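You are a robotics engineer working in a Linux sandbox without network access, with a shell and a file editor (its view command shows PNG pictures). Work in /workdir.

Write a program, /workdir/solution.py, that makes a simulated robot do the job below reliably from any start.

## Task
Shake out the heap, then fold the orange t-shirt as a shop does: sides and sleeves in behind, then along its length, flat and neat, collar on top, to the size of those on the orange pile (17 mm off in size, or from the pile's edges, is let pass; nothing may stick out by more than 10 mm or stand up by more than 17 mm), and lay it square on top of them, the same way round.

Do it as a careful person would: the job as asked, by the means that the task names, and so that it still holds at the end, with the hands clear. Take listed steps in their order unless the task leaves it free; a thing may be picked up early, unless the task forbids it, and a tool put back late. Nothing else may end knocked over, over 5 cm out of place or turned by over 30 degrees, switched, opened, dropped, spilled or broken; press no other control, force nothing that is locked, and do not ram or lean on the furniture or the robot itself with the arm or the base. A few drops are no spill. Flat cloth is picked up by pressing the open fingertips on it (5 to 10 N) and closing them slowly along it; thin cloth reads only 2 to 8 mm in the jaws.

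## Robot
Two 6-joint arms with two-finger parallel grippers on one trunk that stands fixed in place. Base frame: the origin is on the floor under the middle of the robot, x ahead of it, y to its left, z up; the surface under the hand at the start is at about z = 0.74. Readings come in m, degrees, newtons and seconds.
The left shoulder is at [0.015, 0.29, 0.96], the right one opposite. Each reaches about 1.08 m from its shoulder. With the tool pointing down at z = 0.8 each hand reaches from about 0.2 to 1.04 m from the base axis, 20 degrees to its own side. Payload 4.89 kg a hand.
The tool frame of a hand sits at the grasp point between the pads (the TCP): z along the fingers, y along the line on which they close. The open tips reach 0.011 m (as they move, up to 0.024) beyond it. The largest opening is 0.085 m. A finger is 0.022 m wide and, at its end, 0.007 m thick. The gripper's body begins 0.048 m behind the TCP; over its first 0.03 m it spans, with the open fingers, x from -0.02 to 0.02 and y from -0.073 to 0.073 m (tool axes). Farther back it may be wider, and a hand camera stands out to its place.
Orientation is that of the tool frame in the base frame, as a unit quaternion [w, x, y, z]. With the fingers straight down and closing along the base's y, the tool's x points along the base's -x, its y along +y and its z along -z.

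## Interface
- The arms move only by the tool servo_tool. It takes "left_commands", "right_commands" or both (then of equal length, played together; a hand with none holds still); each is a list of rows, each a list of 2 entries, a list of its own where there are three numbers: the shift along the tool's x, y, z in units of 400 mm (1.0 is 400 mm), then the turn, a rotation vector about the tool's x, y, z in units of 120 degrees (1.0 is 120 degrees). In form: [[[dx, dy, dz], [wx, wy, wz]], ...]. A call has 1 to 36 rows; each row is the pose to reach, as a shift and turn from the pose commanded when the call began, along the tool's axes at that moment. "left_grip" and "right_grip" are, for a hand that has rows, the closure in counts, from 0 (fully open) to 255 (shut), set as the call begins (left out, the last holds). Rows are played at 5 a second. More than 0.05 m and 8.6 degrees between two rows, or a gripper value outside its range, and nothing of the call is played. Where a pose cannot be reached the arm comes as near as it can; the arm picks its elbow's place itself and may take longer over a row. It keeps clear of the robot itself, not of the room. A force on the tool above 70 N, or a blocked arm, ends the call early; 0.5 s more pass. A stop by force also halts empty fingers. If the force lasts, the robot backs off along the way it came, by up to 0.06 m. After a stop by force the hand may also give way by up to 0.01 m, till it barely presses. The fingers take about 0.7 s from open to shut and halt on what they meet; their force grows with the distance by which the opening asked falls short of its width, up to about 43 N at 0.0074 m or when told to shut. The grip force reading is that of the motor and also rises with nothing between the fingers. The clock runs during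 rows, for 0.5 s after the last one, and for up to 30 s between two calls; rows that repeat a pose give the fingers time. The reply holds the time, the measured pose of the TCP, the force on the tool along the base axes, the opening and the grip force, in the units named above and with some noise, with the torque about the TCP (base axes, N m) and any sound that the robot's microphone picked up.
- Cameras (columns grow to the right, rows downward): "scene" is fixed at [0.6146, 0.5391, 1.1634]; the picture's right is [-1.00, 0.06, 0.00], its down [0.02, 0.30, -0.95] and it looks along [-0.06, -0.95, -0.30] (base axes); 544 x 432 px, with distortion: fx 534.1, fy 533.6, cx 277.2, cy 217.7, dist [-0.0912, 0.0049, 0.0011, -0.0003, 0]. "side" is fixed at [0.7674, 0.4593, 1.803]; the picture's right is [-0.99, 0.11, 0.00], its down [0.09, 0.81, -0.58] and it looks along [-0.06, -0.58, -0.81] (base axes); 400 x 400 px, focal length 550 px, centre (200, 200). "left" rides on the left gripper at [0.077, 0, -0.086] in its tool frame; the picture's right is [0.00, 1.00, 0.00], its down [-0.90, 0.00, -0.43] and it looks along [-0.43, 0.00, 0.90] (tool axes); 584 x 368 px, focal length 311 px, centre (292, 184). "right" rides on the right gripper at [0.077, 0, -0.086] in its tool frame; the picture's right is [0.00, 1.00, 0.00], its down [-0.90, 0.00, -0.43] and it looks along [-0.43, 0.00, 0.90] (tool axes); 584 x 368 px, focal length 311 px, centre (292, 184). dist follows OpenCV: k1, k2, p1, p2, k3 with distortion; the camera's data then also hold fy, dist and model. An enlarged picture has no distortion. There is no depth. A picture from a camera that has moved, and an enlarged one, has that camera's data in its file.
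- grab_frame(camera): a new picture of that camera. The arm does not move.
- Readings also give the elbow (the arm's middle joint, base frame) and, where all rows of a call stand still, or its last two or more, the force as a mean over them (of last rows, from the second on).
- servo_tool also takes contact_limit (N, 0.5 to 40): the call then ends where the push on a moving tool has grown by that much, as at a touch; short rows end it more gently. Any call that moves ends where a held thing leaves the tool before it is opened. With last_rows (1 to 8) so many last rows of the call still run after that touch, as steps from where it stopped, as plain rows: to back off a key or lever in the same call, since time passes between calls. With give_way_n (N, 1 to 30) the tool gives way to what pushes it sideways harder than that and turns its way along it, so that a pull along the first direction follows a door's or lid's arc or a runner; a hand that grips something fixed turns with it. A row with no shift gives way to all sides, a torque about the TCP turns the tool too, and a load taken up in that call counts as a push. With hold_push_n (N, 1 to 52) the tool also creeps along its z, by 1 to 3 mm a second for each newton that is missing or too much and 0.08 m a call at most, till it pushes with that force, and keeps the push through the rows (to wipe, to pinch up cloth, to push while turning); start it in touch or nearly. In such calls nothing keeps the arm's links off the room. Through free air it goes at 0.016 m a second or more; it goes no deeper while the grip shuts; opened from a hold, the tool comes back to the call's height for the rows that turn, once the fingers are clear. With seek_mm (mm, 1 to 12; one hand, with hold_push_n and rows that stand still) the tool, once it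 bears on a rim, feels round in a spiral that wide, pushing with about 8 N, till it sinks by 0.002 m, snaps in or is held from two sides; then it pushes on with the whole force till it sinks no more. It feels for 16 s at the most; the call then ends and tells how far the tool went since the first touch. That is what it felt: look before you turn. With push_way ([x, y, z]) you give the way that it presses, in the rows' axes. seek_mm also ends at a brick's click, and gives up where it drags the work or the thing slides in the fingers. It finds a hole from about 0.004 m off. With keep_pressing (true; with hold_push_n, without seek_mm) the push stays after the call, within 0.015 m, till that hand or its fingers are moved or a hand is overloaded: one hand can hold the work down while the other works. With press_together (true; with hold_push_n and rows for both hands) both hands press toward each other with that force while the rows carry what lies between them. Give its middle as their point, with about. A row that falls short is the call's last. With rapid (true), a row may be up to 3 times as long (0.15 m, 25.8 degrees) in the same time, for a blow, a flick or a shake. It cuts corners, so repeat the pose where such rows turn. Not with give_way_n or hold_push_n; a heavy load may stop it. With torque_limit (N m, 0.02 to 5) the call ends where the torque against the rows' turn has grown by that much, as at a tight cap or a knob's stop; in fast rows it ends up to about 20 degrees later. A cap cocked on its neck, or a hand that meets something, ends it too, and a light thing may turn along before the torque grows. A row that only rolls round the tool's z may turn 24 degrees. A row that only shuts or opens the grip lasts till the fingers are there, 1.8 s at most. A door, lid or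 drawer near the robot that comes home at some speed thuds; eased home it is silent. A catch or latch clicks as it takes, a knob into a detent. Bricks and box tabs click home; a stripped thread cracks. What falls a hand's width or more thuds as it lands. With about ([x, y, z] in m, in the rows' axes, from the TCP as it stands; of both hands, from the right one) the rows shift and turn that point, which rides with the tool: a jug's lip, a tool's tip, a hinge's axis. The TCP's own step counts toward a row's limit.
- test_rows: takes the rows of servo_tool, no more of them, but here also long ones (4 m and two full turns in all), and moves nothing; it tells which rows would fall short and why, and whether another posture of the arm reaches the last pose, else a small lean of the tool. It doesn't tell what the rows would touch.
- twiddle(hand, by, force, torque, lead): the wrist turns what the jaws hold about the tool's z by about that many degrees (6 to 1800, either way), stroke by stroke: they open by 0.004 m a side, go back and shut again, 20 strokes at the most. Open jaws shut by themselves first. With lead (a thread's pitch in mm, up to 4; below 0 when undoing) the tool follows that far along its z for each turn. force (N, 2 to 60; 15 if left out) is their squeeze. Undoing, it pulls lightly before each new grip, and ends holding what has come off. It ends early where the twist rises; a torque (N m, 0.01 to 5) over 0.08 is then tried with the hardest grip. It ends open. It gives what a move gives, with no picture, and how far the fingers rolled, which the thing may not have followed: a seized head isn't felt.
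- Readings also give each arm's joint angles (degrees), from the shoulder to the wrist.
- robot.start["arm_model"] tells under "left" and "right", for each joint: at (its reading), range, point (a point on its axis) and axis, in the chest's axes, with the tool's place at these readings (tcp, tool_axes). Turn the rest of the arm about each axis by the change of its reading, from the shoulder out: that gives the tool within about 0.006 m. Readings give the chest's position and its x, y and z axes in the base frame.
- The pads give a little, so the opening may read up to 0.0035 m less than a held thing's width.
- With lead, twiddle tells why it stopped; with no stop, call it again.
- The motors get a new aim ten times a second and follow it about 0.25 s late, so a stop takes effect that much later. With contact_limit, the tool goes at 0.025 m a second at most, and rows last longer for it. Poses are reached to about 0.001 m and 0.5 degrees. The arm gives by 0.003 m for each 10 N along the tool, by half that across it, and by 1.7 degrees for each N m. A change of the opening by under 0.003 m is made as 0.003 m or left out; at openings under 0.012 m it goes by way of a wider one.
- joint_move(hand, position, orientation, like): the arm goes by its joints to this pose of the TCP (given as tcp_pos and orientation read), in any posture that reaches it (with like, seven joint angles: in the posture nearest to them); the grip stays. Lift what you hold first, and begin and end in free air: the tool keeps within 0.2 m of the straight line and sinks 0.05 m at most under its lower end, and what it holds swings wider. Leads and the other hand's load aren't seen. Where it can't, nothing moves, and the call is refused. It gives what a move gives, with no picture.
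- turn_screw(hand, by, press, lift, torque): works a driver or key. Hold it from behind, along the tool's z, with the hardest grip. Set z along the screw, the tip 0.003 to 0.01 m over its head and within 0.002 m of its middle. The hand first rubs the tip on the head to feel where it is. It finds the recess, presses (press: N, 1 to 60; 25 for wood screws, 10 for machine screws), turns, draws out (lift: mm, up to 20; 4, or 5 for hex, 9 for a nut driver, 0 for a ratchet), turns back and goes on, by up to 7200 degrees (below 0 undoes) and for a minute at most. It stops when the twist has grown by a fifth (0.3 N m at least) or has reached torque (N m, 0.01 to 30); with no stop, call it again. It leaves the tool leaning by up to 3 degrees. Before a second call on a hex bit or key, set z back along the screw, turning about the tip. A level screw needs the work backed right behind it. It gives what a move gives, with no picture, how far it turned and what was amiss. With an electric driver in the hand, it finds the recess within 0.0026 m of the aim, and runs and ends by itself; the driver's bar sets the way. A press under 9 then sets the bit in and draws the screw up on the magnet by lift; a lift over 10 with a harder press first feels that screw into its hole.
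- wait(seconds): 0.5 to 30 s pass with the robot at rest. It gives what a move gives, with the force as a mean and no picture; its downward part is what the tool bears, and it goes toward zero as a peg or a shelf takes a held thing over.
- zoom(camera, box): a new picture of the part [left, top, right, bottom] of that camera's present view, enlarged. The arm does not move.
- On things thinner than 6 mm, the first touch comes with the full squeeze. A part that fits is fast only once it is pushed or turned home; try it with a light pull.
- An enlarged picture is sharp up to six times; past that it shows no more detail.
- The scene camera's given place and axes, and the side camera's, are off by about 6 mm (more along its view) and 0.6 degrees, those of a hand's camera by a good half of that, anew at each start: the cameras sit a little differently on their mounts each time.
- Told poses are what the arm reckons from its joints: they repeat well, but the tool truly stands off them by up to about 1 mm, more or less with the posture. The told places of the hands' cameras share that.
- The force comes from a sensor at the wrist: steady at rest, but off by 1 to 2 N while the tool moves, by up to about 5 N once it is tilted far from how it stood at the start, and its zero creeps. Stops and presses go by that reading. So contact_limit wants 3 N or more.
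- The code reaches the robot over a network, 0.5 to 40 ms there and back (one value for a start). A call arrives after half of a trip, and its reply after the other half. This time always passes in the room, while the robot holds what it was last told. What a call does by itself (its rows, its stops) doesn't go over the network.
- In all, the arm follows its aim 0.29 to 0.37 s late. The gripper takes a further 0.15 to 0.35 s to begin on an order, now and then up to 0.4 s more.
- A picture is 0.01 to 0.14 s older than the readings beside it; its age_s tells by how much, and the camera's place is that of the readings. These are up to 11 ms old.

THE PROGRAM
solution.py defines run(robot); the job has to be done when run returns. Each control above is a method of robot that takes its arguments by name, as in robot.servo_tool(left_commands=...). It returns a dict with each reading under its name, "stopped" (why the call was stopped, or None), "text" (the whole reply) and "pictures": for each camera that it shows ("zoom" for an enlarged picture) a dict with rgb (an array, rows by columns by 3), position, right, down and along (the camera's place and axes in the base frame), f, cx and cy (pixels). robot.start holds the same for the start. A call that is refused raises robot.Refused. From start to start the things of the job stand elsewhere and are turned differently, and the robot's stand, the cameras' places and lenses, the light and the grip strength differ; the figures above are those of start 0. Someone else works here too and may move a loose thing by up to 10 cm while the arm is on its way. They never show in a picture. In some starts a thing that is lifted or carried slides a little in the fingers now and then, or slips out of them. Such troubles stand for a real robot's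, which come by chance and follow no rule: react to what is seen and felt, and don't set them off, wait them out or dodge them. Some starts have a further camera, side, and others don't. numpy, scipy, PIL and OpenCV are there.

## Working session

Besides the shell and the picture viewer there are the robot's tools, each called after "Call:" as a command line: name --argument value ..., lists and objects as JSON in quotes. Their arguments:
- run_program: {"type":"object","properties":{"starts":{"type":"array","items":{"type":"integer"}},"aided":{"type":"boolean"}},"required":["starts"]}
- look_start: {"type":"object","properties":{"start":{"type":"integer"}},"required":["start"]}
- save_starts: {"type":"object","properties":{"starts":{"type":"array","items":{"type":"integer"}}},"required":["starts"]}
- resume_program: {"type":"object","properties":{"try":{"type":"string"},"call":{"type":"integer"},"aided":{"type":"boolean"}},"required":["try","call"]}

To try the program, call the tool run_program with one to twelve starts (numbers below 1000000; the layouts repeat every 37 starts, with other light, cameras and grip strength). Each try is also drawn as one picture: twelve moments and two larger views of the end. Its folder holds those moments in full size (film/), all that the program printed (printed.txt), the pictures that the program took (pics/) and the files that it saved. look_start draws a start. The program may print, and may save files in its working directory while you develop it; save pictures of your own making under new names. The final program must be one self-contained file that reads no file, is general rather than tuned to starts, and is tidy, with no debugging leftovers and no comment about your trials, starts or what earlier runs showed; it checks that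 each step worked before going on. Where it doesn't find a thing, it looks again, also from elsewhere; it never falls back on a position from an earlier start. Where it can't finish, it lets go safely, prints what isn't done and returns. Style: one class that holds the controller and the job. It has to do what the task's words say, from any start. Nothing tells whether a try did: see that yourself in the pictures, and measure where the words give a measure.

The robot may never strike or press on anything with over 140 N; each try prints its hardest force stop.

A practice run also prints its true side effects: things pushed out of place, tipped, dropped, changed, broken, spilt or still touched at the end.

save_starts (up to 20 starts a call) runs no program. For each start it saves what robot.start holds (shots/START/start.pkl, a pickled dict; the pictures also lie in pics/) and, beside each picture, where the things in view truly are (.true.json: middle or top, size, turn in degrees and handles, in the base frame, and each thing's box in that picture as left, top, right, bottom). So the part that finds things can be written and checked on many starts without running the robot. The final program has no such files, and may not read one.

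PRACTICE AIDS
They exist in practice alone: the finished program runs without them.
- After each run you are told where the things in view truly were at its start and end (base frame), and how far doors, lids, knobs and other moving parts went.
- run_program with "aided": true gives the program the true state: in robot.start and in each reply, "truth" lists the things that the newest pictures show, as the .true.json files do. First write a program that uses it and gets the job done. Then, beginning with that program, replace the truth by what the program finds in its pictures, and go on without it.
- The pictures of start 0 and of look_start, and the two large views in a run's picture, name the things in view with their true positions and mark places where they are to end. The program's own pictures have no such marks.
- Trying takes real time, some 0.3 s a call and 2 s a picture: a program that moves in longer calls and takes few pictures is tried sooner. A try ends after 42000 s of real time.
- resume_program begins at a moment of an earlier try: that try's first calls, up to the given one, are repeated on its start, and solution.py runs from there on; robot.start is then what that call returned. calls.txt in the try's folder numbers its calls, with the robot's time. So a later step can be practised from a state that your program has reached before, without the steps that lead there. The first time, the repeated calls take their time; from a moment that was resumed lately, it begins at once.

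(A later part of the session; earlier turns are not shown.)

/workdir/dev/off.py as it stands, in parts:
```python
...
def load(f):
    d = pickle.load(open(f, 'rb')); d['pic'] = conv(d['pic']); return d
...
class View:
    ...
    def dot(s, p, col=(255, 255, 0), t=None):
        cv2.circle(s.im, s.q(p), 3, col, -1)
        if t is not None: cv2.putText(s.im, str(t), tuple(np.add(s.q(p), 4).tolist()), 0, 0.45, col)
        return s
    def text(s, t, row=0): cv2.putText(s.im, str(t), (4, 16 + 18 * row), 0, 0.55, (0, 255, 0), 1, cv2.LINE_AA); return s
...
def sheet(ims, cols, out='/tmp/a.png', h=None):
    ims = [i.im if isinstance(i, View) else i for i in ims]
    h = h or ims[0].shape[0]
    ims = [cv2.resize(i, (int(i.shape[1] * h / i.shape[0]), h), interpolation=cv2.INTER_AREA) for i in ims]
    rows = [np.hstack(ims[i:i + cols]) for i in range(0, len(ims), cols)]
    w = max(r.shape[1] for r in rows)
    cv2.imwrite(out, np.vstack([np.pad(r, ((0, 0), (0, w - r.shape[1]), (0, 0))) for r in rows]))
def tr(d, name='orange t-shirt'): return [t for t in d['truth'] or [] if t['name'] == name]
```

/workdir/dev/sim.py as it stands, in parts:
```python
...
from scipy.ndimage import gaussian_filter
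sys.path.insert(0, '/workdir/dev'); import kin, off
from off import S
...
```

```bash
cd /workdir && ls runs/011_start1 && grep -v '^#' runs/011_start1/log.txt | cut -c1-330 && grep STOP runs/011_*/log.txt | cut -c1-330
```

```text
01_wall.pkl
02_heights.pkl
03_look_survey.pkl
04_look_openout.pkl
05_hover.pkl
06_hover.pkl
07_look_openout.pkl
08_look_openout.pkl
09_hover.pkl
10_hover.pkl
11_look_openout.pkl
12_hover.pkl
13_hover.pkl
14_look_openout.pkl
15_hover.pkl
16_hover.pkl
17_look_foldsides.pkl
18_look_<module>.pkl
19_scene.png
20_snap.pkl
21_heights.pkl
calls.txt
film
film.png
log.txt
pics
printed.txt
solution.py
saved 01_wall call 2 [([[0.696, -0.251, 0.741], [0.769, -0.258, 0.741], [0.804, -0.369, 0.741], [0.736, -0.176, 0.741]], [0.852, -0.301, 0.745], 0.21, 0.851)]
= find_wall -0.6273
saved 02_heights call 17 [([[0.696, -0.251, 0.741], [0.769, -0.258, 0.741], [0.804, -0.369, 0.741], [0.736, -0.176, 0.741]], [0.852, -0.301, 0.745], 0.21, 0.851)]
saved 03_look_survey call 20 [([[0.696, -0.251, 0.741], [0.769, -0.258, 0.741], [0.804, -0.369, 0.741], [0.736, -0.176, 0.741]], [0.852, -0.301, 0.745], 0.21, 0.851)]
= box {'area': 0.0374, 'middle': [0.4302, -0.3725], 'print area': 0.0046, 'height': 0.03, 'centre': [0.4308, -0.3718], 'way': [-0.9998, 0.0195], 'length': 0.2235, 'width': 0.1841, 'body width': 0.1807}
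= box {'area': 0.0374, 'middle': [0.4302, -0.3725], 'print area': 0.0046, 'height': 0.03, 'centre': [0.4308, -0.3718], 'way': [0.9998, -0.0195], 'length': 0.2235, 'width': 0.1841, 'body width': 0.1807}
saved 04_look_openout call 23 [([[0.696, -0.251, 0.741], [0.769, -0.258, 0.741], [0.804, -0.369, 0.741], [0.736, -0.176, 0.741]], [0.852, -0.301, 0.745], 0.21, 0.851)]
= plan 0.0711
saved 05_hover call 25 [([[0.696, -0.251, 0.741], [0.769, -0.258, 0.741], [0.804, -0.369, 0.741], [0.736, -0.176, 0.741]], [0.852, -0.301, 0.745], 0.21, 0.851)]
saved 06_hover call 26 [([[0.696, -0.251, 0.741], [0.769, -0.258, 0.741], [0.804, -0.369, 0.741], [0.736, -0.176, 0.741]], [0.852, -0.301, 0.745], 0.21, 0.851)]
= pinch True
saved 07_look_openout call 40 [([[0.591, 0.22, 0.742], [0.648, -0.09, 0.742], [0.417, -0.196, 0.75], [0.43, 0.248, 0.748]], [0.502, 0.011, 0.746], 0.58, 0.787)]
saved 08_look_openout call 49 [([[0.591, 0.22, 0.742], [0.648, -0.09, 0.742], [0.417, -0.196, 0.75], [0.43, 0.248, 0.748]], [0.502, 0.011, 0.746], 0.58, 0.787)]
= find_hem {'ends': [[0.6582, -0.095], [0.6044, 0.2165]], 'middle': [0.6313, 0.0607], 'up': [-0.9854, -0.1703], 'misfit': 0.0563}
= lies_flat False
= plan 0.0349
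saved 09_hover call 51 [([[0.591, 0.22, 0.742], [0.648, -0.09, 0.742], [0.417, -0.196, 0.75], [0.43, 0.248, 0.748]], [0.502, 0.011, 0.746], 0.58, 0.787)]
saved 10_hover call 52 [([[0.591, 0.22, 0.742], [0.648, -0.09, 0.742], [0.417, -0.196, 0.75], [0.43, 0.248, 0.748]], [0.502, 0.011, 0.746], 0.58, 0.787)]
= pinch True
saved 11_look_openout call 65 [([[0.746, 0.226, 0.759], [0.444, 0.246, 0.754], [0.399, -0.04, 0.747], [0.797, 0.007, 0.741]], [0.609, -0.147, 0.742], 0.86, 0.77)]
= find_hem {'ends': [[0.7521, 0.2493], [0.4347, 0.2596]], 'middle': [0.5934, 0.2545], 'up': [-0.0323, -0.9995], 'misfit': 0.0203}
= lies_flat False
= plan 0.0345
saved 12_hover call 67 [([[0.746, 0.226, 0.759], [0.444, 0.246, 0.754], [0.399, -0.04, 0.747], [0.797, 0.007, 0.741]], [0.609, -0.147, 0.742], 0.86, 0.77)]
saved 13_hover call 68 [([[0.746, 0.226, 0.759], [0.444, 0.246, 0.754], [0.399, -0.04, 0.747], [0.797, 0.007, 0.741]], [0.609, -0.147, 0.742], 0.86, 0.77)]
= pinch True
saved 14_look_openout call 79 [([[0.822, 0.199, 0.742], [0.804, -0.107, 0.746], [0.53, -0.151, 0.748], [0.494, 0.171, 0.758]], [0.42, 0.069, 0.742], 0.87, 0.775)]
= find_hem {'ends': [[0.826, -0.1221], [0.8397, 0.2065]], 'middle': [0.8328, 0.0422], 'up': [-0.9991, 0.0416], 'misfit': 0.024}
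= lies_flat True
= plan 0.0811
saved 15_hover call 81 [([[0.822, 0.199, 0.742], [0.804, -0.107, 0.746], [0.53, -0.151, 0.748], [0.494, 0.171, 0.758]], [0.42, 0.069, 0.742], 0.87, 0.775)]
saved 16_hover call 82 [([[0.822, 0.199, 0.742], [0.804, -0.107, 0.746], [0.53, -0.151, 0.748], [0.494, 0.171, 0.758]], [0.42, 0.069, 0.742], 0.87, 0.775)]
= pinch True
= fold True
saved 17_look_foldsides call 91 [([[0.827, 0.082, 0.772], [0.807, -0.093, 0.746], [0.529, -0.15, 0.749], [0.484, 0.127, 0.746]], [0.424, 0.079, 0.742], 0.7, 0.78)]
= side_edge [[0.8367, 0.1177], [-0.988, 0.1547], 0.0264]
= fold_sides None
pile {'area': 0.0374, 'middle': [0.4302, -0.3725], 'print area': 0.0046, 'height': 0.03, 'centre': [0.4308, -0.3718], 'way': [0.9998, -0.0195], 'length': 0.2235, 'width': 0.1841, 'body width': 0.1807, 'top': 0.038} {'left': [0.0032, -0.0062, 0.0009], 'right': [0.007, -0.0017, 0.002]}
saved 18_look_<module> call 94 [([[0.827, 0.082, 0.772], [0.807, -0.093, 0.746], [0.529, -0.15, 0.749], [0.484, 0.127, 0.746]], [0.424, 0.079, 0.742], 0.7, 0.78)]
saved 20_snap call 95 [([[0.827, 0.082, 0.772], [0.807, -0.093, 0.746], [0.529, -0.15, 0.749], [0.484, 0.127, 0.746]], [0.424, 0.079, 0.742], 0.7, 0.78)]
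saved 21_heights call 104 [([[0.827, 0.082, 0.772], [0.807, -0.093, 0.746], [0.529, -0.15, 0.749], [0.484, 0.127, 0.746]], [0.424, 0.079, 0.742], 0.7, 0.78)]
runs/011_start1/log.txt:#31 [open_out>shake_out] t=38.3 real=497 l [0.67, 0.253, 1.174] o0.0032 F[-0.1, -4.5, -0.6] r [0.671, -0.173, 1.175] o0.0035 F[-0.2, 4.0, -0.2] STOP stopped in row 3 (left hand): the force on the tool changed by as much as was asked; the commanded pose now lies on the row's line, as far along as the tool 
runs/011_start2/log.txt:#31 [open_out>shake_out] t=41.2 real=620 l [0.67, 0.346, 1.174] o0.0060 F[0.6, -2.9, -0.2] r [0.67, -0.07, 1.174] o0.0024 F[-0.2, 1.6, -0.6] STOP stopped in row 3 (left hand): the force on the tool changed by as much as was asked; the commanded pose now lies on the row's line, as far along as the tool got
runs/011_start29/log.txt:#35 [open_out>shake_out] t=41.1 real=577 l [0.67, 0.248, 1.175] o0.0036 F[0.0, -3.1, -1.0] r [0.67, -0.168, 1.175] o0.0029 F[-0.4, 3.4, -0.4] STOP stopped in row 3 (left hand): the force on the tool changed by as much as was asked; the commanded pose now lies on the row's line, as far along as the tool g
runs/011_start31/log.txt:#31 [open_out>shake_out] t=40.5 real=612 l [0.67, 0.294, 1.175] o0.0045 F[0.3, -4.5, -0.3] r [0.671, -0.128, 1.175] o0.0024 F[-0.3, 2.9, -0.4] STOP stopped in row 3 (right hand): the force on the tool changed by as much as was asked; the commanded pose now lies on the row's line, as far along as the tool
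runs/011_start7/log.txt:#31 [open_out>shake_out] t=41.0 real=485 l [0.67, 0.249, 1.174] o0.0055 F[-0.7, -3.1, -0.7] r [0.67, -0.168, 1.175] o0.0027 F[0.0, 3.9, -0.4] STOP stopped in row 3 (right hand): the force on the tool changed by as much as was asked; the commanded pose now lies on the row's line, as far along as the tool g
```

View /workdir/runs/011_start31/film.png

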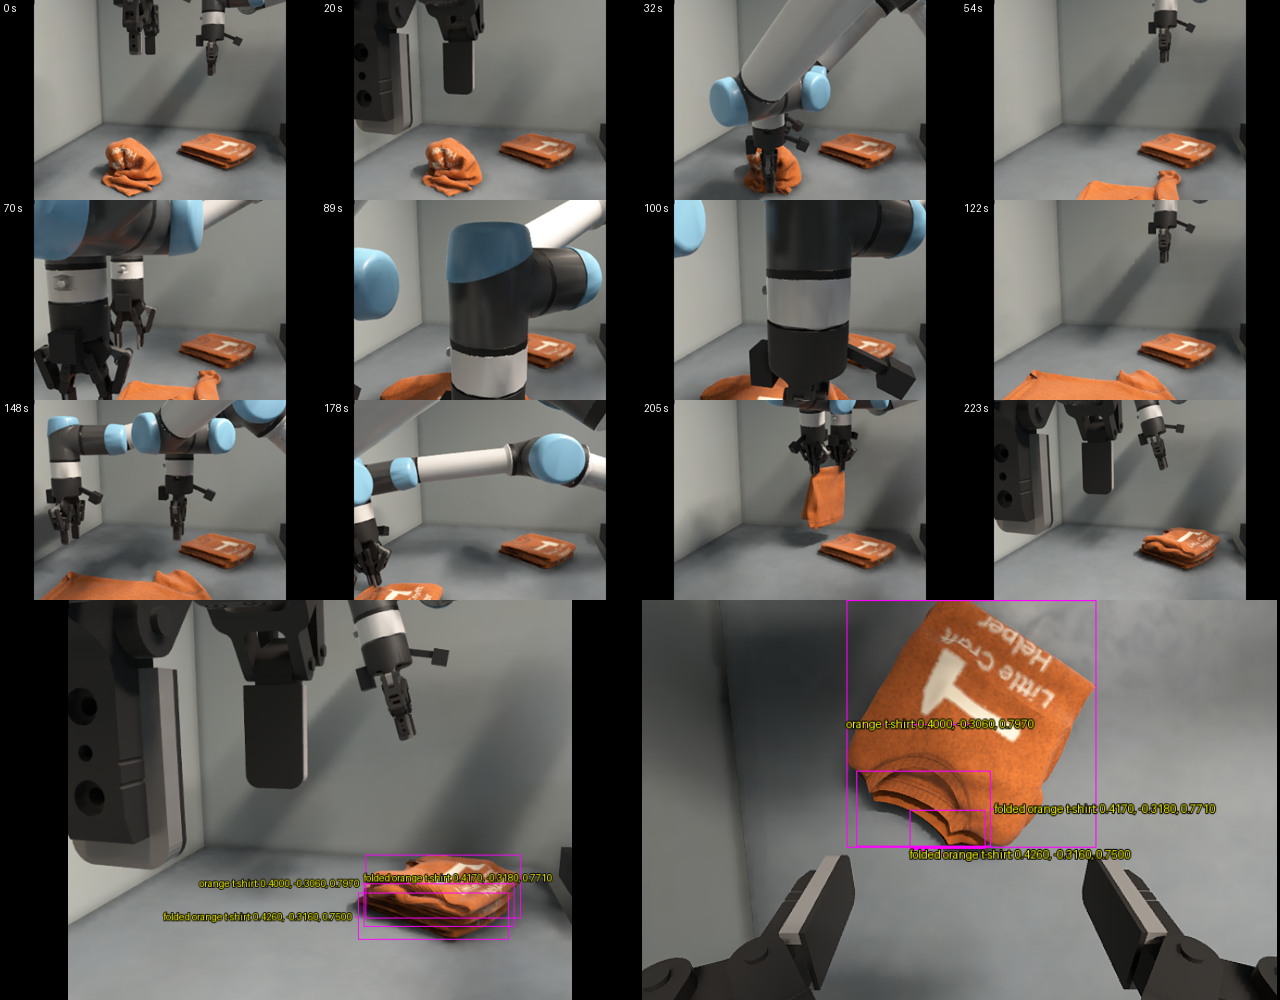

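```bash
cd /workdir && cat > dev/looks.py <<'EOF'
"""Contact sheet of the looks of runs: looks.py 'glob' [pattern] [cols] [size] [half]"""
import sys; sys.path.insert(0,'/workdir/dev')
from off import *
import re, os
runs=sorted(sum((glob.glob('/workdir/runs/'+g) for g in sys.argv[1].split(',')),[])); pat=sys.argv[2] if len(sys.argv)>2 else 'look_(open|fold|job|lay)'
cols=int(sys.argv[3]) if len(sys.argv)>3 else 6; size=int(sys.argv[4]) if len(sys.argv)>4 else 300; half=float(sys.argv[5]) if len(sys.argv)>5 else 0.3
ims=[]
for r in runs:
    for f in sorted(glob.glob(r+'/*.pkl')):
        if not re.search(pat,os.path.basename(f)): continue
        d=load(f); t=d.get('thing')
        if t is None: continue
        c=(t['outline'].min(0)+t['outline'].max(0))/2
        v=View(d['pic'],c,half,2*half/size,t['height']).text(os.path.basename(r)[9:]+' '+os.path.basename(f)[:-4].replace('look_',''))
        if 'place' in d: v.dot(d['place'])
        ims.append(v)
sheet(ims,cols)
EOF
python3 dev/looks.py '011_*' 'look_open' 7 260
```

```text
(no output)
```

View /tmp/a.png

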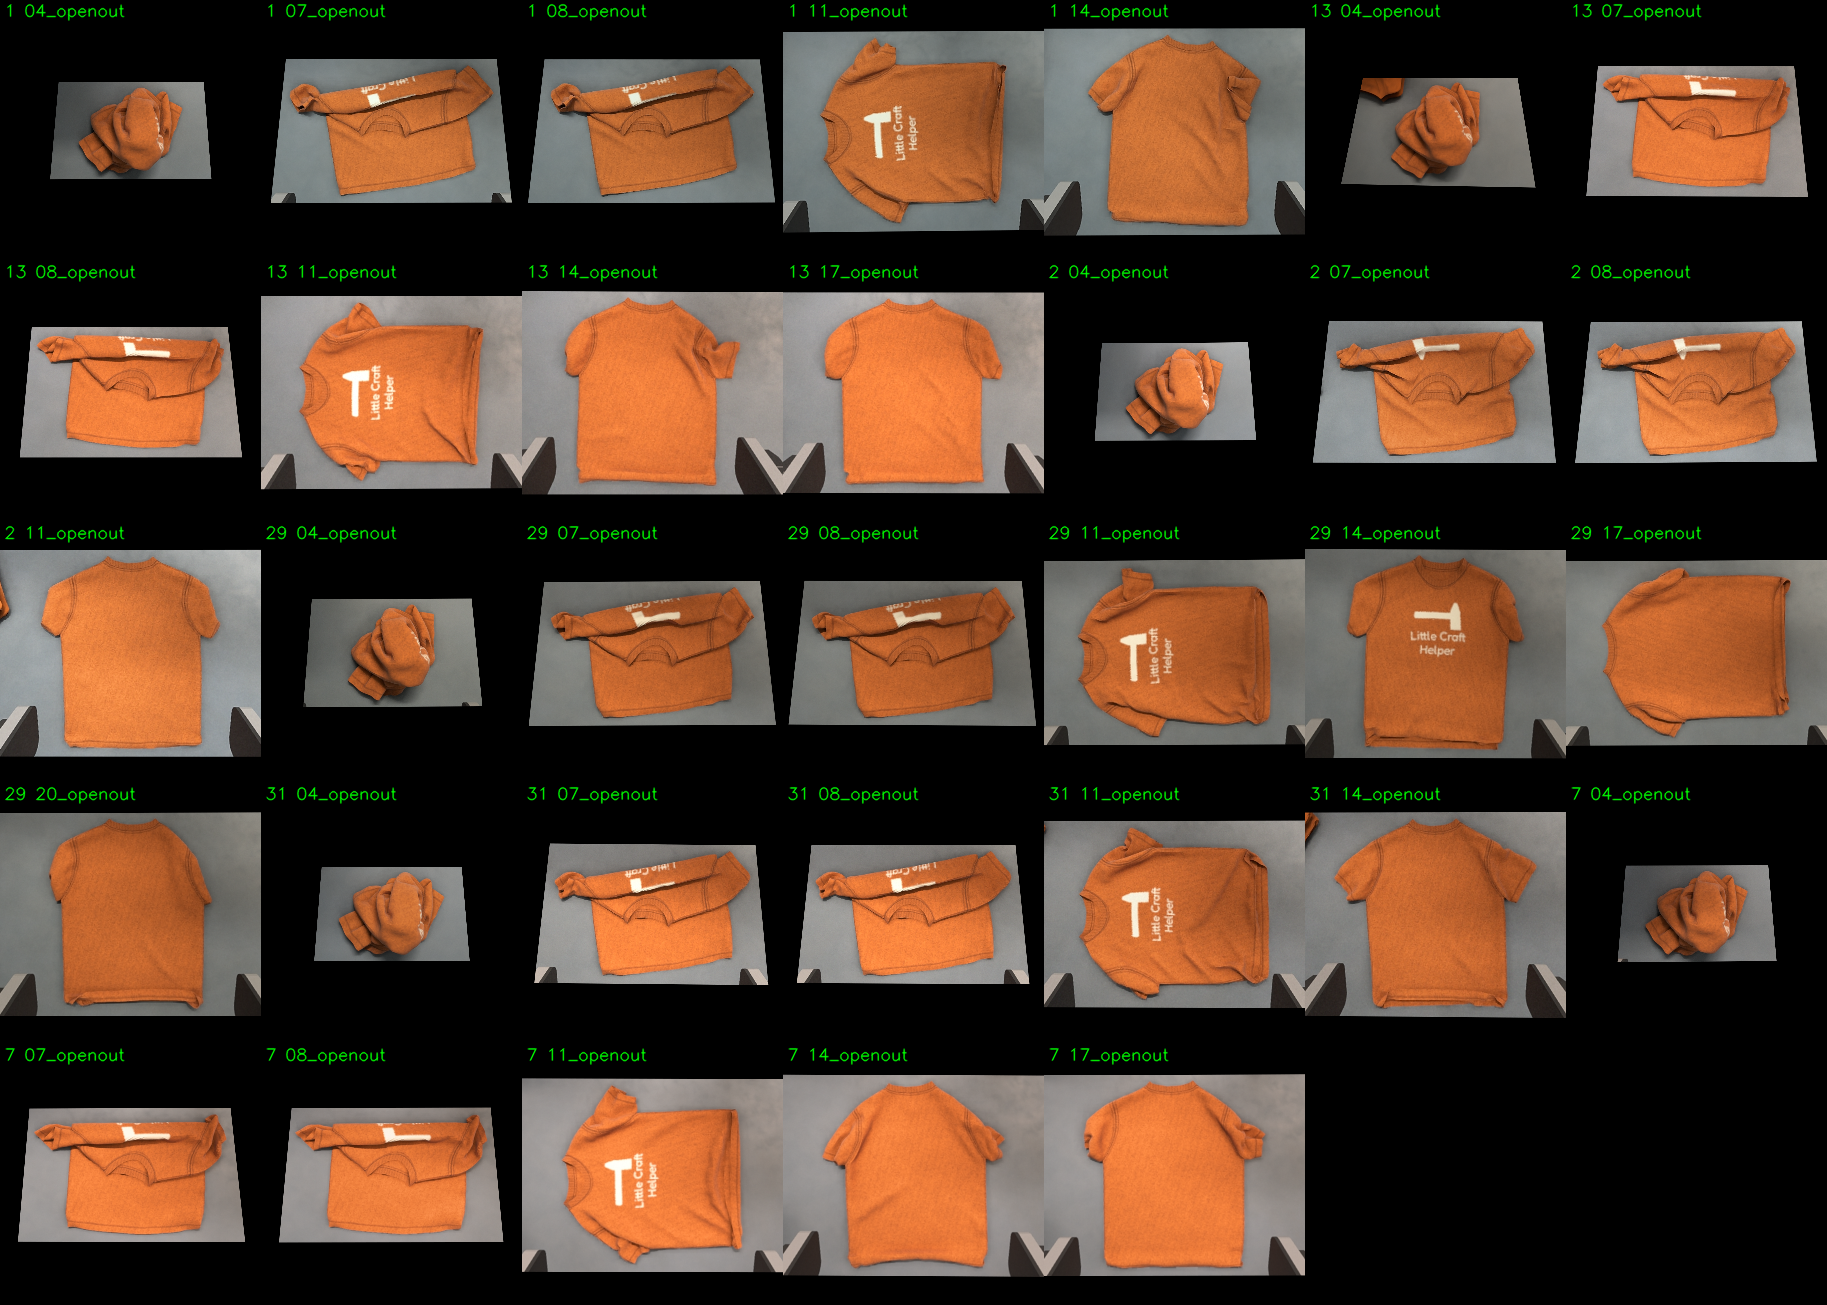

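```bash
cd /workdir && python3 - <<'EOF'
import sys; sys.path.insert(0,'/workdir/dev')
from off import *
import os
ims=[]
for n in (1,29,2,7,13,31):
    fs=sorted(glob.glob(f'/workdir/runs/011_start{n}/*look_open*'))[-1:]+sorted(glob.glob(f'/workdir/runs/011_start{n}/*look_fold*'))+(sorted(glob.glob(f'/workdir/runs/011_start{n}/*look_<*')) if n not in (1,29) else [])
    for f in fs:
        d=load(f); t=d['thing']; c=(t['outline'].min(0)+t['outline'].max(0))/2
        h=0.26 if t['area']>0.06 else 0.16
        ims.append(View(d['pic'],c,h,2*h/360,t['height']).text(f'{n} '+os.path.basename(f)[:-4]))
    if n==29: ims.append(ims[-1].im*0)
sheet(ims,5,h=360)
EOF
for n in 2 7 13 31 29; do echo == $n; grep -E '^= (box|side_edge|fold|fits|lay|pinch F|find_hem)|NOT' runs/011_start$n/log.txt | tail -14 | sed -E "s/'(area|middle|print area|height)': (\[[^]]*\]|[0-9.]+), //g" | cut -c1-200; done
```

```text
== 2
= find_hem {'ends': [[0.6608, -0.0018], [0.6219, 0.3099]], 'up': [-0.9923, -0.1238], 'misfit': 0.0758}
= find_hem {'ends': [[0.8219, -0.0141], [0.8206, 0.2954]], 'up': [-1.0, -0.0042], 'misfit': 0.0197}
= fold True
= side_edge [[0.8199, 0.2354], [-0.9996, -0.0285], 0.0051]
= fold True
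= side_edge [[0.825, 0.0495], [-1.0, -0.0098], 0.006]
= box {'centre': [0.6105, 0.1333], 'way': [-0.9998, -0.0191], 'length': 0.4452, 'width': 0.1753, 'body width': 0.1711}
= fold_sides {'centre': [0.6105, 0.1333], 'way': [-0.9998, -0.0191], 'length': 0.4452, 'width': 0.1753, 'body width': 0.1711}
= fold True
= box {'centre': [0.7285, 0.1361], 'way': [0.9997, 0.0264], 'length': 0.2303, 'width': 0.1806, 'body width': 0.1794}
= fits True
= box {'centre': [0.4434, -0.2543], 'way': [0.9531, 0.3028], 'length': 0.2206, 'width': 0.1841, 'body width': 0.1814}
= box {'centre': [0.4434, -0.2543], 'way': [0.9531, 0.3028], 'length': 0.2206, 'width': 0.1841, 'body width': 0.1814}
= lay_on_pile True
== 7
= find_hem {'ends': [[0.817, -0.1129], [0.8185, 0.204]], 'up': [-1.0, 0.0047], 'misfit': 0.0263}
= find_hem {'ends': [[0.8175, -0.1237], [0.816, 0.1954]], 'up': [-1.0, -0.0047], 'misfit': 0.0227}
= fold True
= side_edge [[0.8154, 0.1237], [-1.0, 0.0086], 0.0082]
= fold True
= side_edge [[0.8133, -0.0654], [-0.9987, 0.0516], 0.0055]
= box {'centre': [0.6211, 0.0314], 'way': [-0.9993, 0.0381], 'length': 0.4398, 'width': 0.1773, 'body width': 0.1686}
= fold_sides {'centre': [0.6211, 0.0314], 'way': [-0.9993, 0.0381], 'length': 0.4398, 'width': 0.1773, 'body width': 0.1686}
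= fold True
= box {'centre': [0.7231, 0.0242], 'way': [0.9997, 0.024], 'length': 0.2095, 'width': 0.1888, 'body width': 0.185}
= fits True
= box {'centre': [0.4244, -0.5374], 'way': [-0.973, 0.2306], 'length': 0.2212, 'width': 0.1835, 'body width': 0.1807}
= box {'centre': [0.4244, -0.5374], 'way': [0.973, -0.2306], 'length': 0.2212, 'width': 0.1835, 'body width': 0.1807}
= lay_on_pile True
== 13
= find_hem {'ends': [[0.8184, -0.1176], [0.8302, 0.2001]], 'up': [-0.9993, 0.0373], 'misfit': 0.0164}
= find_hem {'ends': [[0.8146, -0.1194], [0.8133, 0.1949]], 'up': [-1.0, -0.0044], 'misfit': 0.0189}
= fold True
= side_edge [[0.8117, 0.1074], [-0.999, 0.0454], 0.0137]
= fold True
= side_edge [[0.8032, -0.0765], [-0.9979, 0.0641], 0.0027]
= box {'centre': [0.6136, 0.0216], 'way': [-0.9994, 0.0359], 'length': 0.4381, 'width': 0.1839, 'body width': 0.1732}
= fold_sides {'centre': [0.6136, 0.0216], 'way': [-0.9994, 0.0359], 'length': 0.4381, 'width': 0.1839, 'body width': 0.1732}
= fold True
= box {'centre': [0.7243, 0.0199], 'way': [0.9977, -0.0672], 'length': 0.2178, 'width': 0.1916, 'body width': 0.1861}
= fits True
= box {'centre': [0.6624, -0.4126], 'way': [-0.9856, 0.1688], 'length': 0.2214, 'width': 0.1837, 'body width': 0.1792}
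= box {'centre': [0.6624, -0.4126], 'way': [0.9856, -0.1688], 'length': 0.2214, 'width': 0.1837, 'body width': 0.1792}
= lay_on_pile True
== 31
= find_hem {'ends': [[0.7414, 0.3255], [0.4367, 0.3206]], 'up': [0.016, -0.9999], 'misfit': 0.0526}
= find_hem {'ends': [[0.8152, -0.0603], [0.8104, 0.2447]], 'up': [-0.9999, -0.0158], 'misfit': 0.0339}
= fold True
= side_edge [[0.8098, 0.1816], [-0.9999, -0.0173], 0.0046]
= fold True
= side_edge [[0.8128, 0.0078], [-0.9995, -0.0307], 0.0095]
= box {'centre': [0.6136, 0.0882], 'way': [-0.9994, -0.0348], 'length': 0.4337, 'width': 0.1788, 'body width': 0.1724}
= fold_sides {'centre': [0.6136, 0.0882], 'way': [-0.9994, -0.0348], 'length': 0.4337, 'width': 0.1788, 'body width': 0.1724}
= fold True
= box {'centre': [0.7275, 0.0957], 'way': [0.996, 0.0888], 'length': 0.2254, 'width': 0.1833, 'body width': 0.1748}
= fits True
= box {'centre': [0.4201, -0.3169], 'way': [-0.8586, 0.5126], 'length': 0.2218, 'width': 0.1838, 'body width': 0.1796}
= box {'centre': [0.4201, -0.3169], 'way': [0.8586, -0.5126], 'length': 0.2218, 'width': 0.1838, 'body width': 0.1796}
= lay_on_pile True
== 29
= box {'centre': [0.4716, -0.4157], 'way': [0.8666, 0.499], 'length': 0.2224, 'width': 0.1857, 'body width': 0.1838}
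= box {'centre': [0.4716, -0.4157], 'way': [0.8666, 0.499], 'length': 0.2224, 'width': 0.1857, 'body width': 0.1838}
= find_hem {'ends': [[0.6587, -0.0887], [0.6155, 0.2191]], 'up': [-0.9903, -0.139], 'misfit': 0.0834}
= find_hem {'ends': [[0.7527, 0.2824], [0.4357, 0.2754]], 'up': [0.0222, -0.9998], 'misfit': 0.0285}
= find_hem {'ends': [[0.809, -0.1186], [0.8165, 0.2002]], 'up': [-0.9997, 0.0236], 'misfit': 0.0313}
= find_hem {'ends': [[0.7535, 0.2549], [0.4307, 0.2513]], 'up': [0.011, -0.9999], 'misfit': 0.0263}
= find_hem {'ends': [[0.8155, -0.1218], [0.8074, 0.1952]], 'up': [-0.9997, -0.0256], 'misfit': 0.0203}
= fold True
= side_edge [[0.8074, 0.1006], [-0.9902, 0.1395], 0.0196]
= fold_sides None
```

View /tmp/a.png

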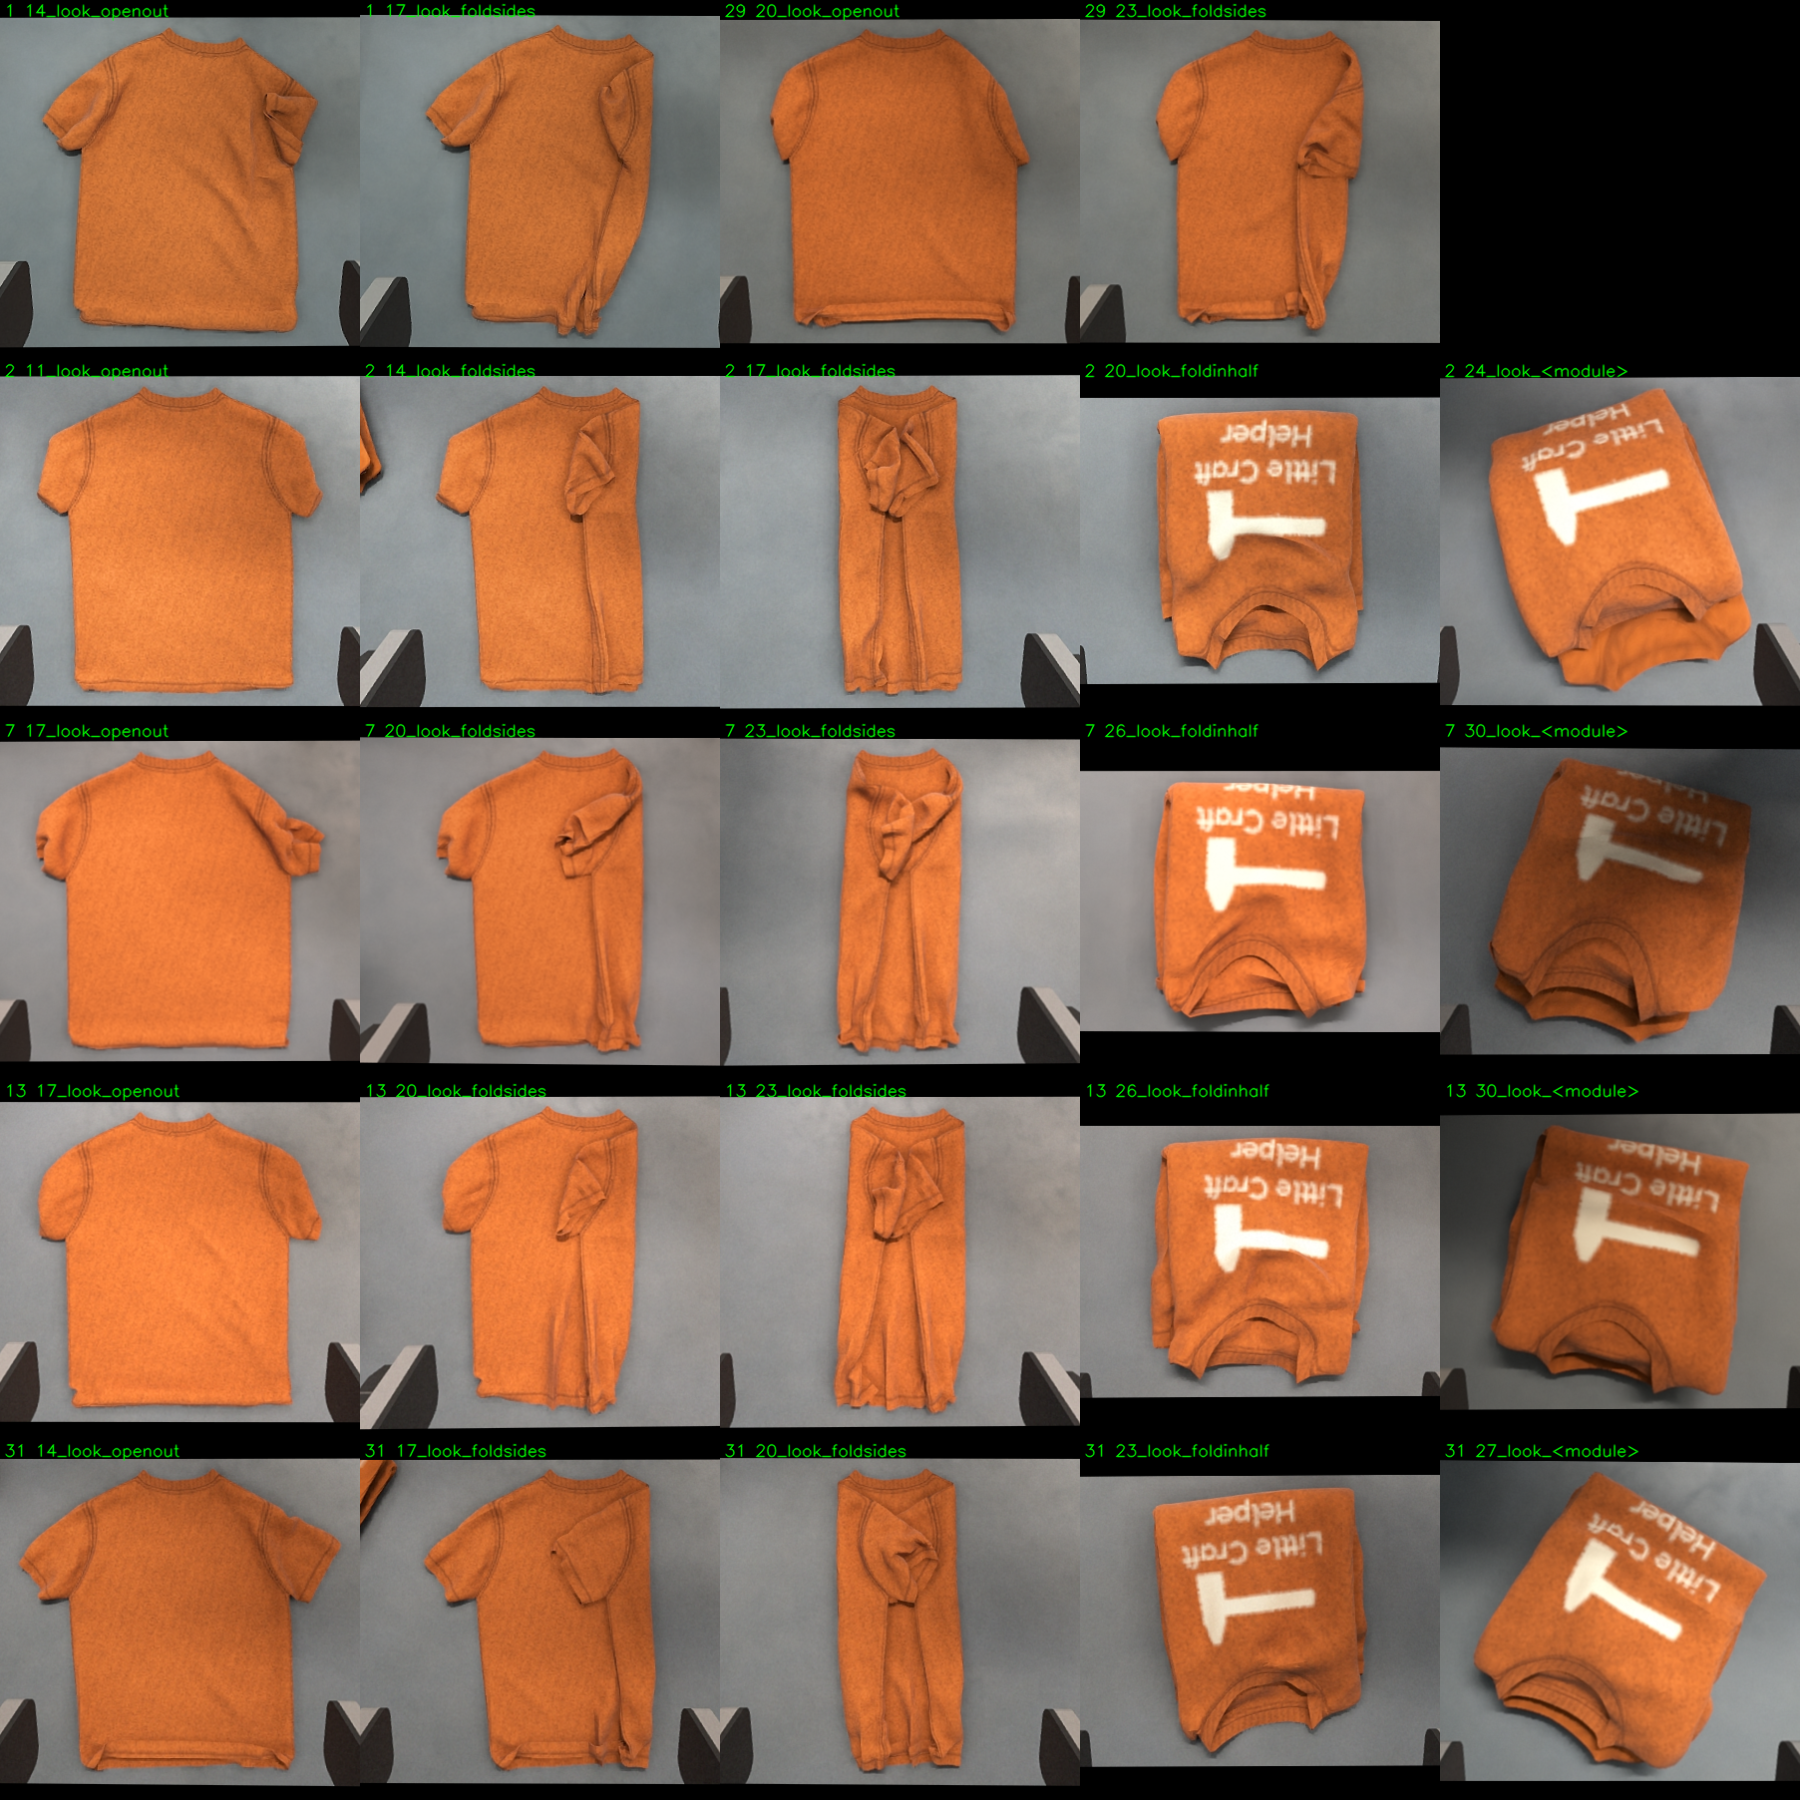

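```bash
cd /workdir && for n in 2 7 13 31; do echo == $n; grep -E '^#.*lay_on' runs/011_start$n/log.txt | cut -c1-190 | sed -E 's/real=[0-9]+ //'; done; tail -22 runs/011_start2/calls.txt | cut -c1-160; ls runs/011_start2/film; python3 - <<'EOF'
import sys; sys.path.insert(0,'/workdir/dev')
from off import *
for f in sorted(glob.glob('/workdir/runs/011_start2/*.pkl'))[-7:]:
    d=pickle.load(open(f,'rb')); print(f[-20:],d['call'],[(t['centre'],t['yaw']) for t in tr(d,'folded orange t-shirt')])
EOF
```

```text
== 2
#101 [lay_on_pile>pinch>travel] t=162.8 l [0.622, 0.214, 0.882] o0.0504 F[-0.9, 0.2, 0.4] r [0.625, 0.066, 0.881] o0.0504 F[-0.1, -0.3, -0.3] 
#104 [lay_on_pile>pinch] t=164.1 l [0.622, 0.214, 0.785] o0.0504 F[-0.3, -0.1, 0.5] r [0.626, 0.067, 0.787] o0.0504 F[0.4, -0.2, 0.1] 
#105 [lay_on_pile>pinch] t=165.4 l [0.623, 0.213, 0.768] o0.0508 F[-0.2, 1.4, 7.0] r [0.626, 0.067, 0.769] o0.0512 F[1.4, 0.4, 8.6] 
#106 [lay_on_pile>pinch] t=167.2 l [0.622, 0.213, 0.77] o0.0056 F[-0.7, -0.5, 8.2] r [0.626, 0.068, 0.773] o0.0076 F[0.5, -0.5, 8.2] 
#107 [lay_on_pile>carry] t=172.9 l [0.546, -0.139, 1.03] o0.0056 F[-0.6, 0.2, -0.2] r [0.589, -0.278, 1.033] o0.0064 F[-0.5, 0.1, -0.3] 
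#108 [lay_on_pile>carry] t=176.5 l [0.329, -0.205, 0.8] o0.0056 F[-0.4, -0.1, 0.6] r [0.374, -0.348, 0.806] o0.0064 F[-2.2, -0.2, 8.3] 
#109 [lay_on_pile>let_go] t=180.4 l [0.329, -0.19, 0.832] o0.0408 F[-1.1, 0.2, -0.7] r [0.374, -0.339, 0.834] o0.0404 F[0.1, -0.6, -0.3] 
#110 [lay_on_pile>let_go] t=181.4 l [0.328, -0.191, 0.913] o0.0408 F[-0.9, 0.8, -1.2] r [0.374, -0.34, 0.92] o0.0404 F[-0.4, -0.5, -0.1] 
== 7
#133 [lay_on_pile>pinch>travel] t=219.9 l [0.633, 0.104, 0.88] o0.0499 F[-1.6, 0.5, 1.0] r [0.629, -0.045, 0.88] o0.0503 F[0.2, -0.1, -0.5] 
#136 [lay_on_pile>pinch] t=221.3 l [0.634, 0.103, 0.786] o0.0499 F[-1.6, -0.3, 0.6] r [0.628, -0.044, 0.786] o0.0503 F[0.5, 0.0, -0.1] 
#137 [lay_on_pile>pinch] t=222.6 l [0.633, 0.102, 0.769] o0.0511 F[-0.2, 0.8, 9.2] r [0.629, -0.046, 0.77] o0.0515 F[1.7, 1.8, 8.6] 
#138 [lay_on_pile>pinch] t=224.7 l [0.633, 0.103, 0.772] o0.0066 F[-1.5, -0.9, 8.1] r [0.63, -0.044, 0.774] o0.0074 F[1.8, 1.0, 7.8] 
#139 [lay_on_pile>carry] t=231.4 l [0.563, -0.483, 1.029] o0.0062 F[-2.5, -2.0, 0.0] r [0.536, -0.634, 1.037] o0.0066 F[0.7, 1.4, -0.9] 
#140 [lay_on_pile>carry] t=235.4 l [0.345, -0.434, 0.812] o0.0062 F[-6.9, 3.2, 14.2] r [0.312, -0.578, 0.812] o0.0066 F[-11.0, 3.0, 26.2] 
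#141 [lay_on_pile>let_go] t=240.1 l [0.347, -0.421, 0.836] o0.0406 F[-1.8, -0.6, 0.4] r [0.315, -0.571, 0.839] o0.0402 F[0.2, -0.1, -0.6] 
#142 [lay_on_pile>let_go] t=241.3 l [0.346, -0.419, 0.924] o0.0406 F[-2.0, 0.0, 0.5] r [0.312, -0.57, 0.926] o0.0402 F[0.1, -0.3, -0.5] 
== 13
#131 [lay_on_pile>pinch>travel] t=215.1 l [0.629, 0.109, 0.879] o0.0499 F[-0.9, -0.1, 0.3] r [0.628, -0.04, 0.882] o0.0496 F[0.6, 0.5, 0.5] 
#134 [lay_on_pile>pinch] t=216.4 l [0.629, 0.108, 0.786] o0.0499 F[0.0, -0.4, 0.0] r [0.63, -0.041, 0.786] o0.0496 F[0.1, 0.4, 0.1] 
#135 [lay_on_pile>pinch] t=217.6 l [0.631, 0.106, 0.769] o0.0512 F[0.7, 1.8, 8.4] r [0.63, -0.041, 0.77] o0.0504 F[0.7, 0.3, 5.0] 
#136 [lay_on_pile>pinch] t=220.1 l [0.63, 0.107, 0.772] o0.0067 F[0.5, -2.2, 9.4] r [0.631, -0.04, 0.774] o0.0083 F[1.8, 0.5, 7.6] 
#137 [lay_on_pile>carry] t=226.1 l [0.794, -0.346, 1.028] o0.0064 F[-0.2, -0.9, -0.2] r [0.778, -0.499, 1.043] o0.0072 F[0.5, 1.6, -0.3] 
#138 [lay_on_pile>carry] t=229.7 l [0.582, -0.317, 0.814] o0.0064 F[3.4, -0.8, 7.2] r [0.557, -0.462, 0.816] o0.0080 F[4.5, 0.9, 7.0] 
#139 [lay_on_pile>let_go] t=233.3 l [0.581, -0.302, 0.842] o0.0403 F[-0.5, -0.6, -0.1] r [0.556, -0.454, 0.846] o0.0408 F[1.0, 1.1, -0.6] 
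#140 [lay_on_pile>let_go] t=234.3 l [0.584, -0.303, 0.925] o0.0403 F[-0.5, -0.5, -0.3] r [0.557, -0.454, 0.93] o0.0408 F[1.5, 0.3, -0.4] 
== 31
#125 [lay_on_pile>pinch>travel] t=193.6 l [0.618, 0.168, 0.881] o0.0504 F[-0.5, -0.2, 0.9] r [0.633, 0.02, 0.883] o0.0504 F[1.7, -0.3, -0.5] 
#128 [lay_on_pile>pinch] t=195.1 l [0.617, 0.167, 0.785] o0.0504 F[-0.3, -0.2, 1.1] r [0.632, 0.02, 0.787] o0.0504 F[1.1, -0.5, 0.5] 
#129 [lay_on_pile>pinch] t=196.3 l [0.618, 0.168, 0.772] o0.0504 F[-0.3, -0.2, 1.5] r [0.633, 0.02, 0.768] o0.0507 F[2.1, 0.5, 7.8] 
#130 [lay_on_pile>pinch] t=198.8 l [0.618, 0.168, 0.772] o0.0063 F[-0.8, -0.3, 7.3] r [0.633, 0.02, 0.772] o0.0063 F[1.9, -0.3, 6.6] 
#131 [lay_on_pile>carry] t=205.0 l [0.568, -0.312, 1.038] o0.0060 F[-0.3, -0.2, 0.6] r [0.493, -0.439, 1.04] o0.0060 F[0.7, 0.0, -1.1] 
#132 [lay_on_pile>carry] t=208.6 l [0.375, -0.195, 0.811] o0.0060 F[-3.6, 1.3, 11.6] r [0.3, -0.323, 0.812] o0.0060 F[-2.2, 2.6, 15.4] 
#133 [lay_on_pile>let_go] t=213.0 l [0.374, -0.181, 0.838] o0.0399 F[-0.1, -0.3, 0.3] r [0.299, -0.316, 0.842] o0.0399 F[1.4, -0.3, -0.5] 
#134 [lay_on_pile>let_go] t=214.1 l [0.374, -0.18, 0.923] o0.0399 F[0.1, 0.1, 0.6] r [0.298, -0.314, 0.926] o0.0399 F[1.6, 0.3, 0.2] 
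102 162.8 s grab_frame
103 162.8 s grab_frame
104 164.1 s servo_tool
105 165.4 s servo_tool
106 167.2 s servo_tool
107 172.9 s servo_tool
108 176.5 s servo_tool
109 180.4 s servo_tool
110 181.4 s servo_tool
111 185.5 s servo_tool
112 185.5 s grab_frame
113 185.6 s zoom
114 185.7 s grab_frame
115 186.7 s servo_tool
116 186.7 s grab_frame
117 186.8 s zoom
118 188.2 s servo_tool
119 188.2 s grab_frame
120 188.3 s zoom
121 189.7 s servo_tool
122 189.7 s grab_frame
123 189.8 s zoom
00_0s.png
01_12s.png
02_32s.png
03_47s.png
04_63s.png
05_84s.png
06_97s.png
07_118s.png
08_134s.png
09_151s.png
10_185s.png
11_190s.png
_look_foldinhalf.pkl 97 [([0.443, -0.255, 0.771], -73.0), ([0.452, -0.244, 0.75], -75.0)]
art2/21_look_job.pkl 100 [([0.443, -0.255, 0.771], -73.0), ([0.452, -0.244, 0.75], -75.0)]
_start2/22_hover.pkl 102 [([0.452, -0.244, 0.75], -75.0), ([0.443, -0.255, 0.771], -73.0)]
_start2/23_hover.pkl 103 [([0.452, -0.244, 0.75], -75.0), ([0.443, -0.255, 0.771], -73.0)]
24_look_<module>.pkl 113 [([0.49, -0.236, 0.771], -73.0), ([0.483, -0.23, 0.75], -77.0)]
1_start2/26_snap.pkl 114 [([0.49, -0.236, 0.771], -73.0), ([0.483, -0.23, 0.75], -77.0)]
tart2/27_heights.pkl 123 [([0.49, -0.236, 0.771], -73.0), ([0.483, -0.23, 0.75], -77.0)]
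```

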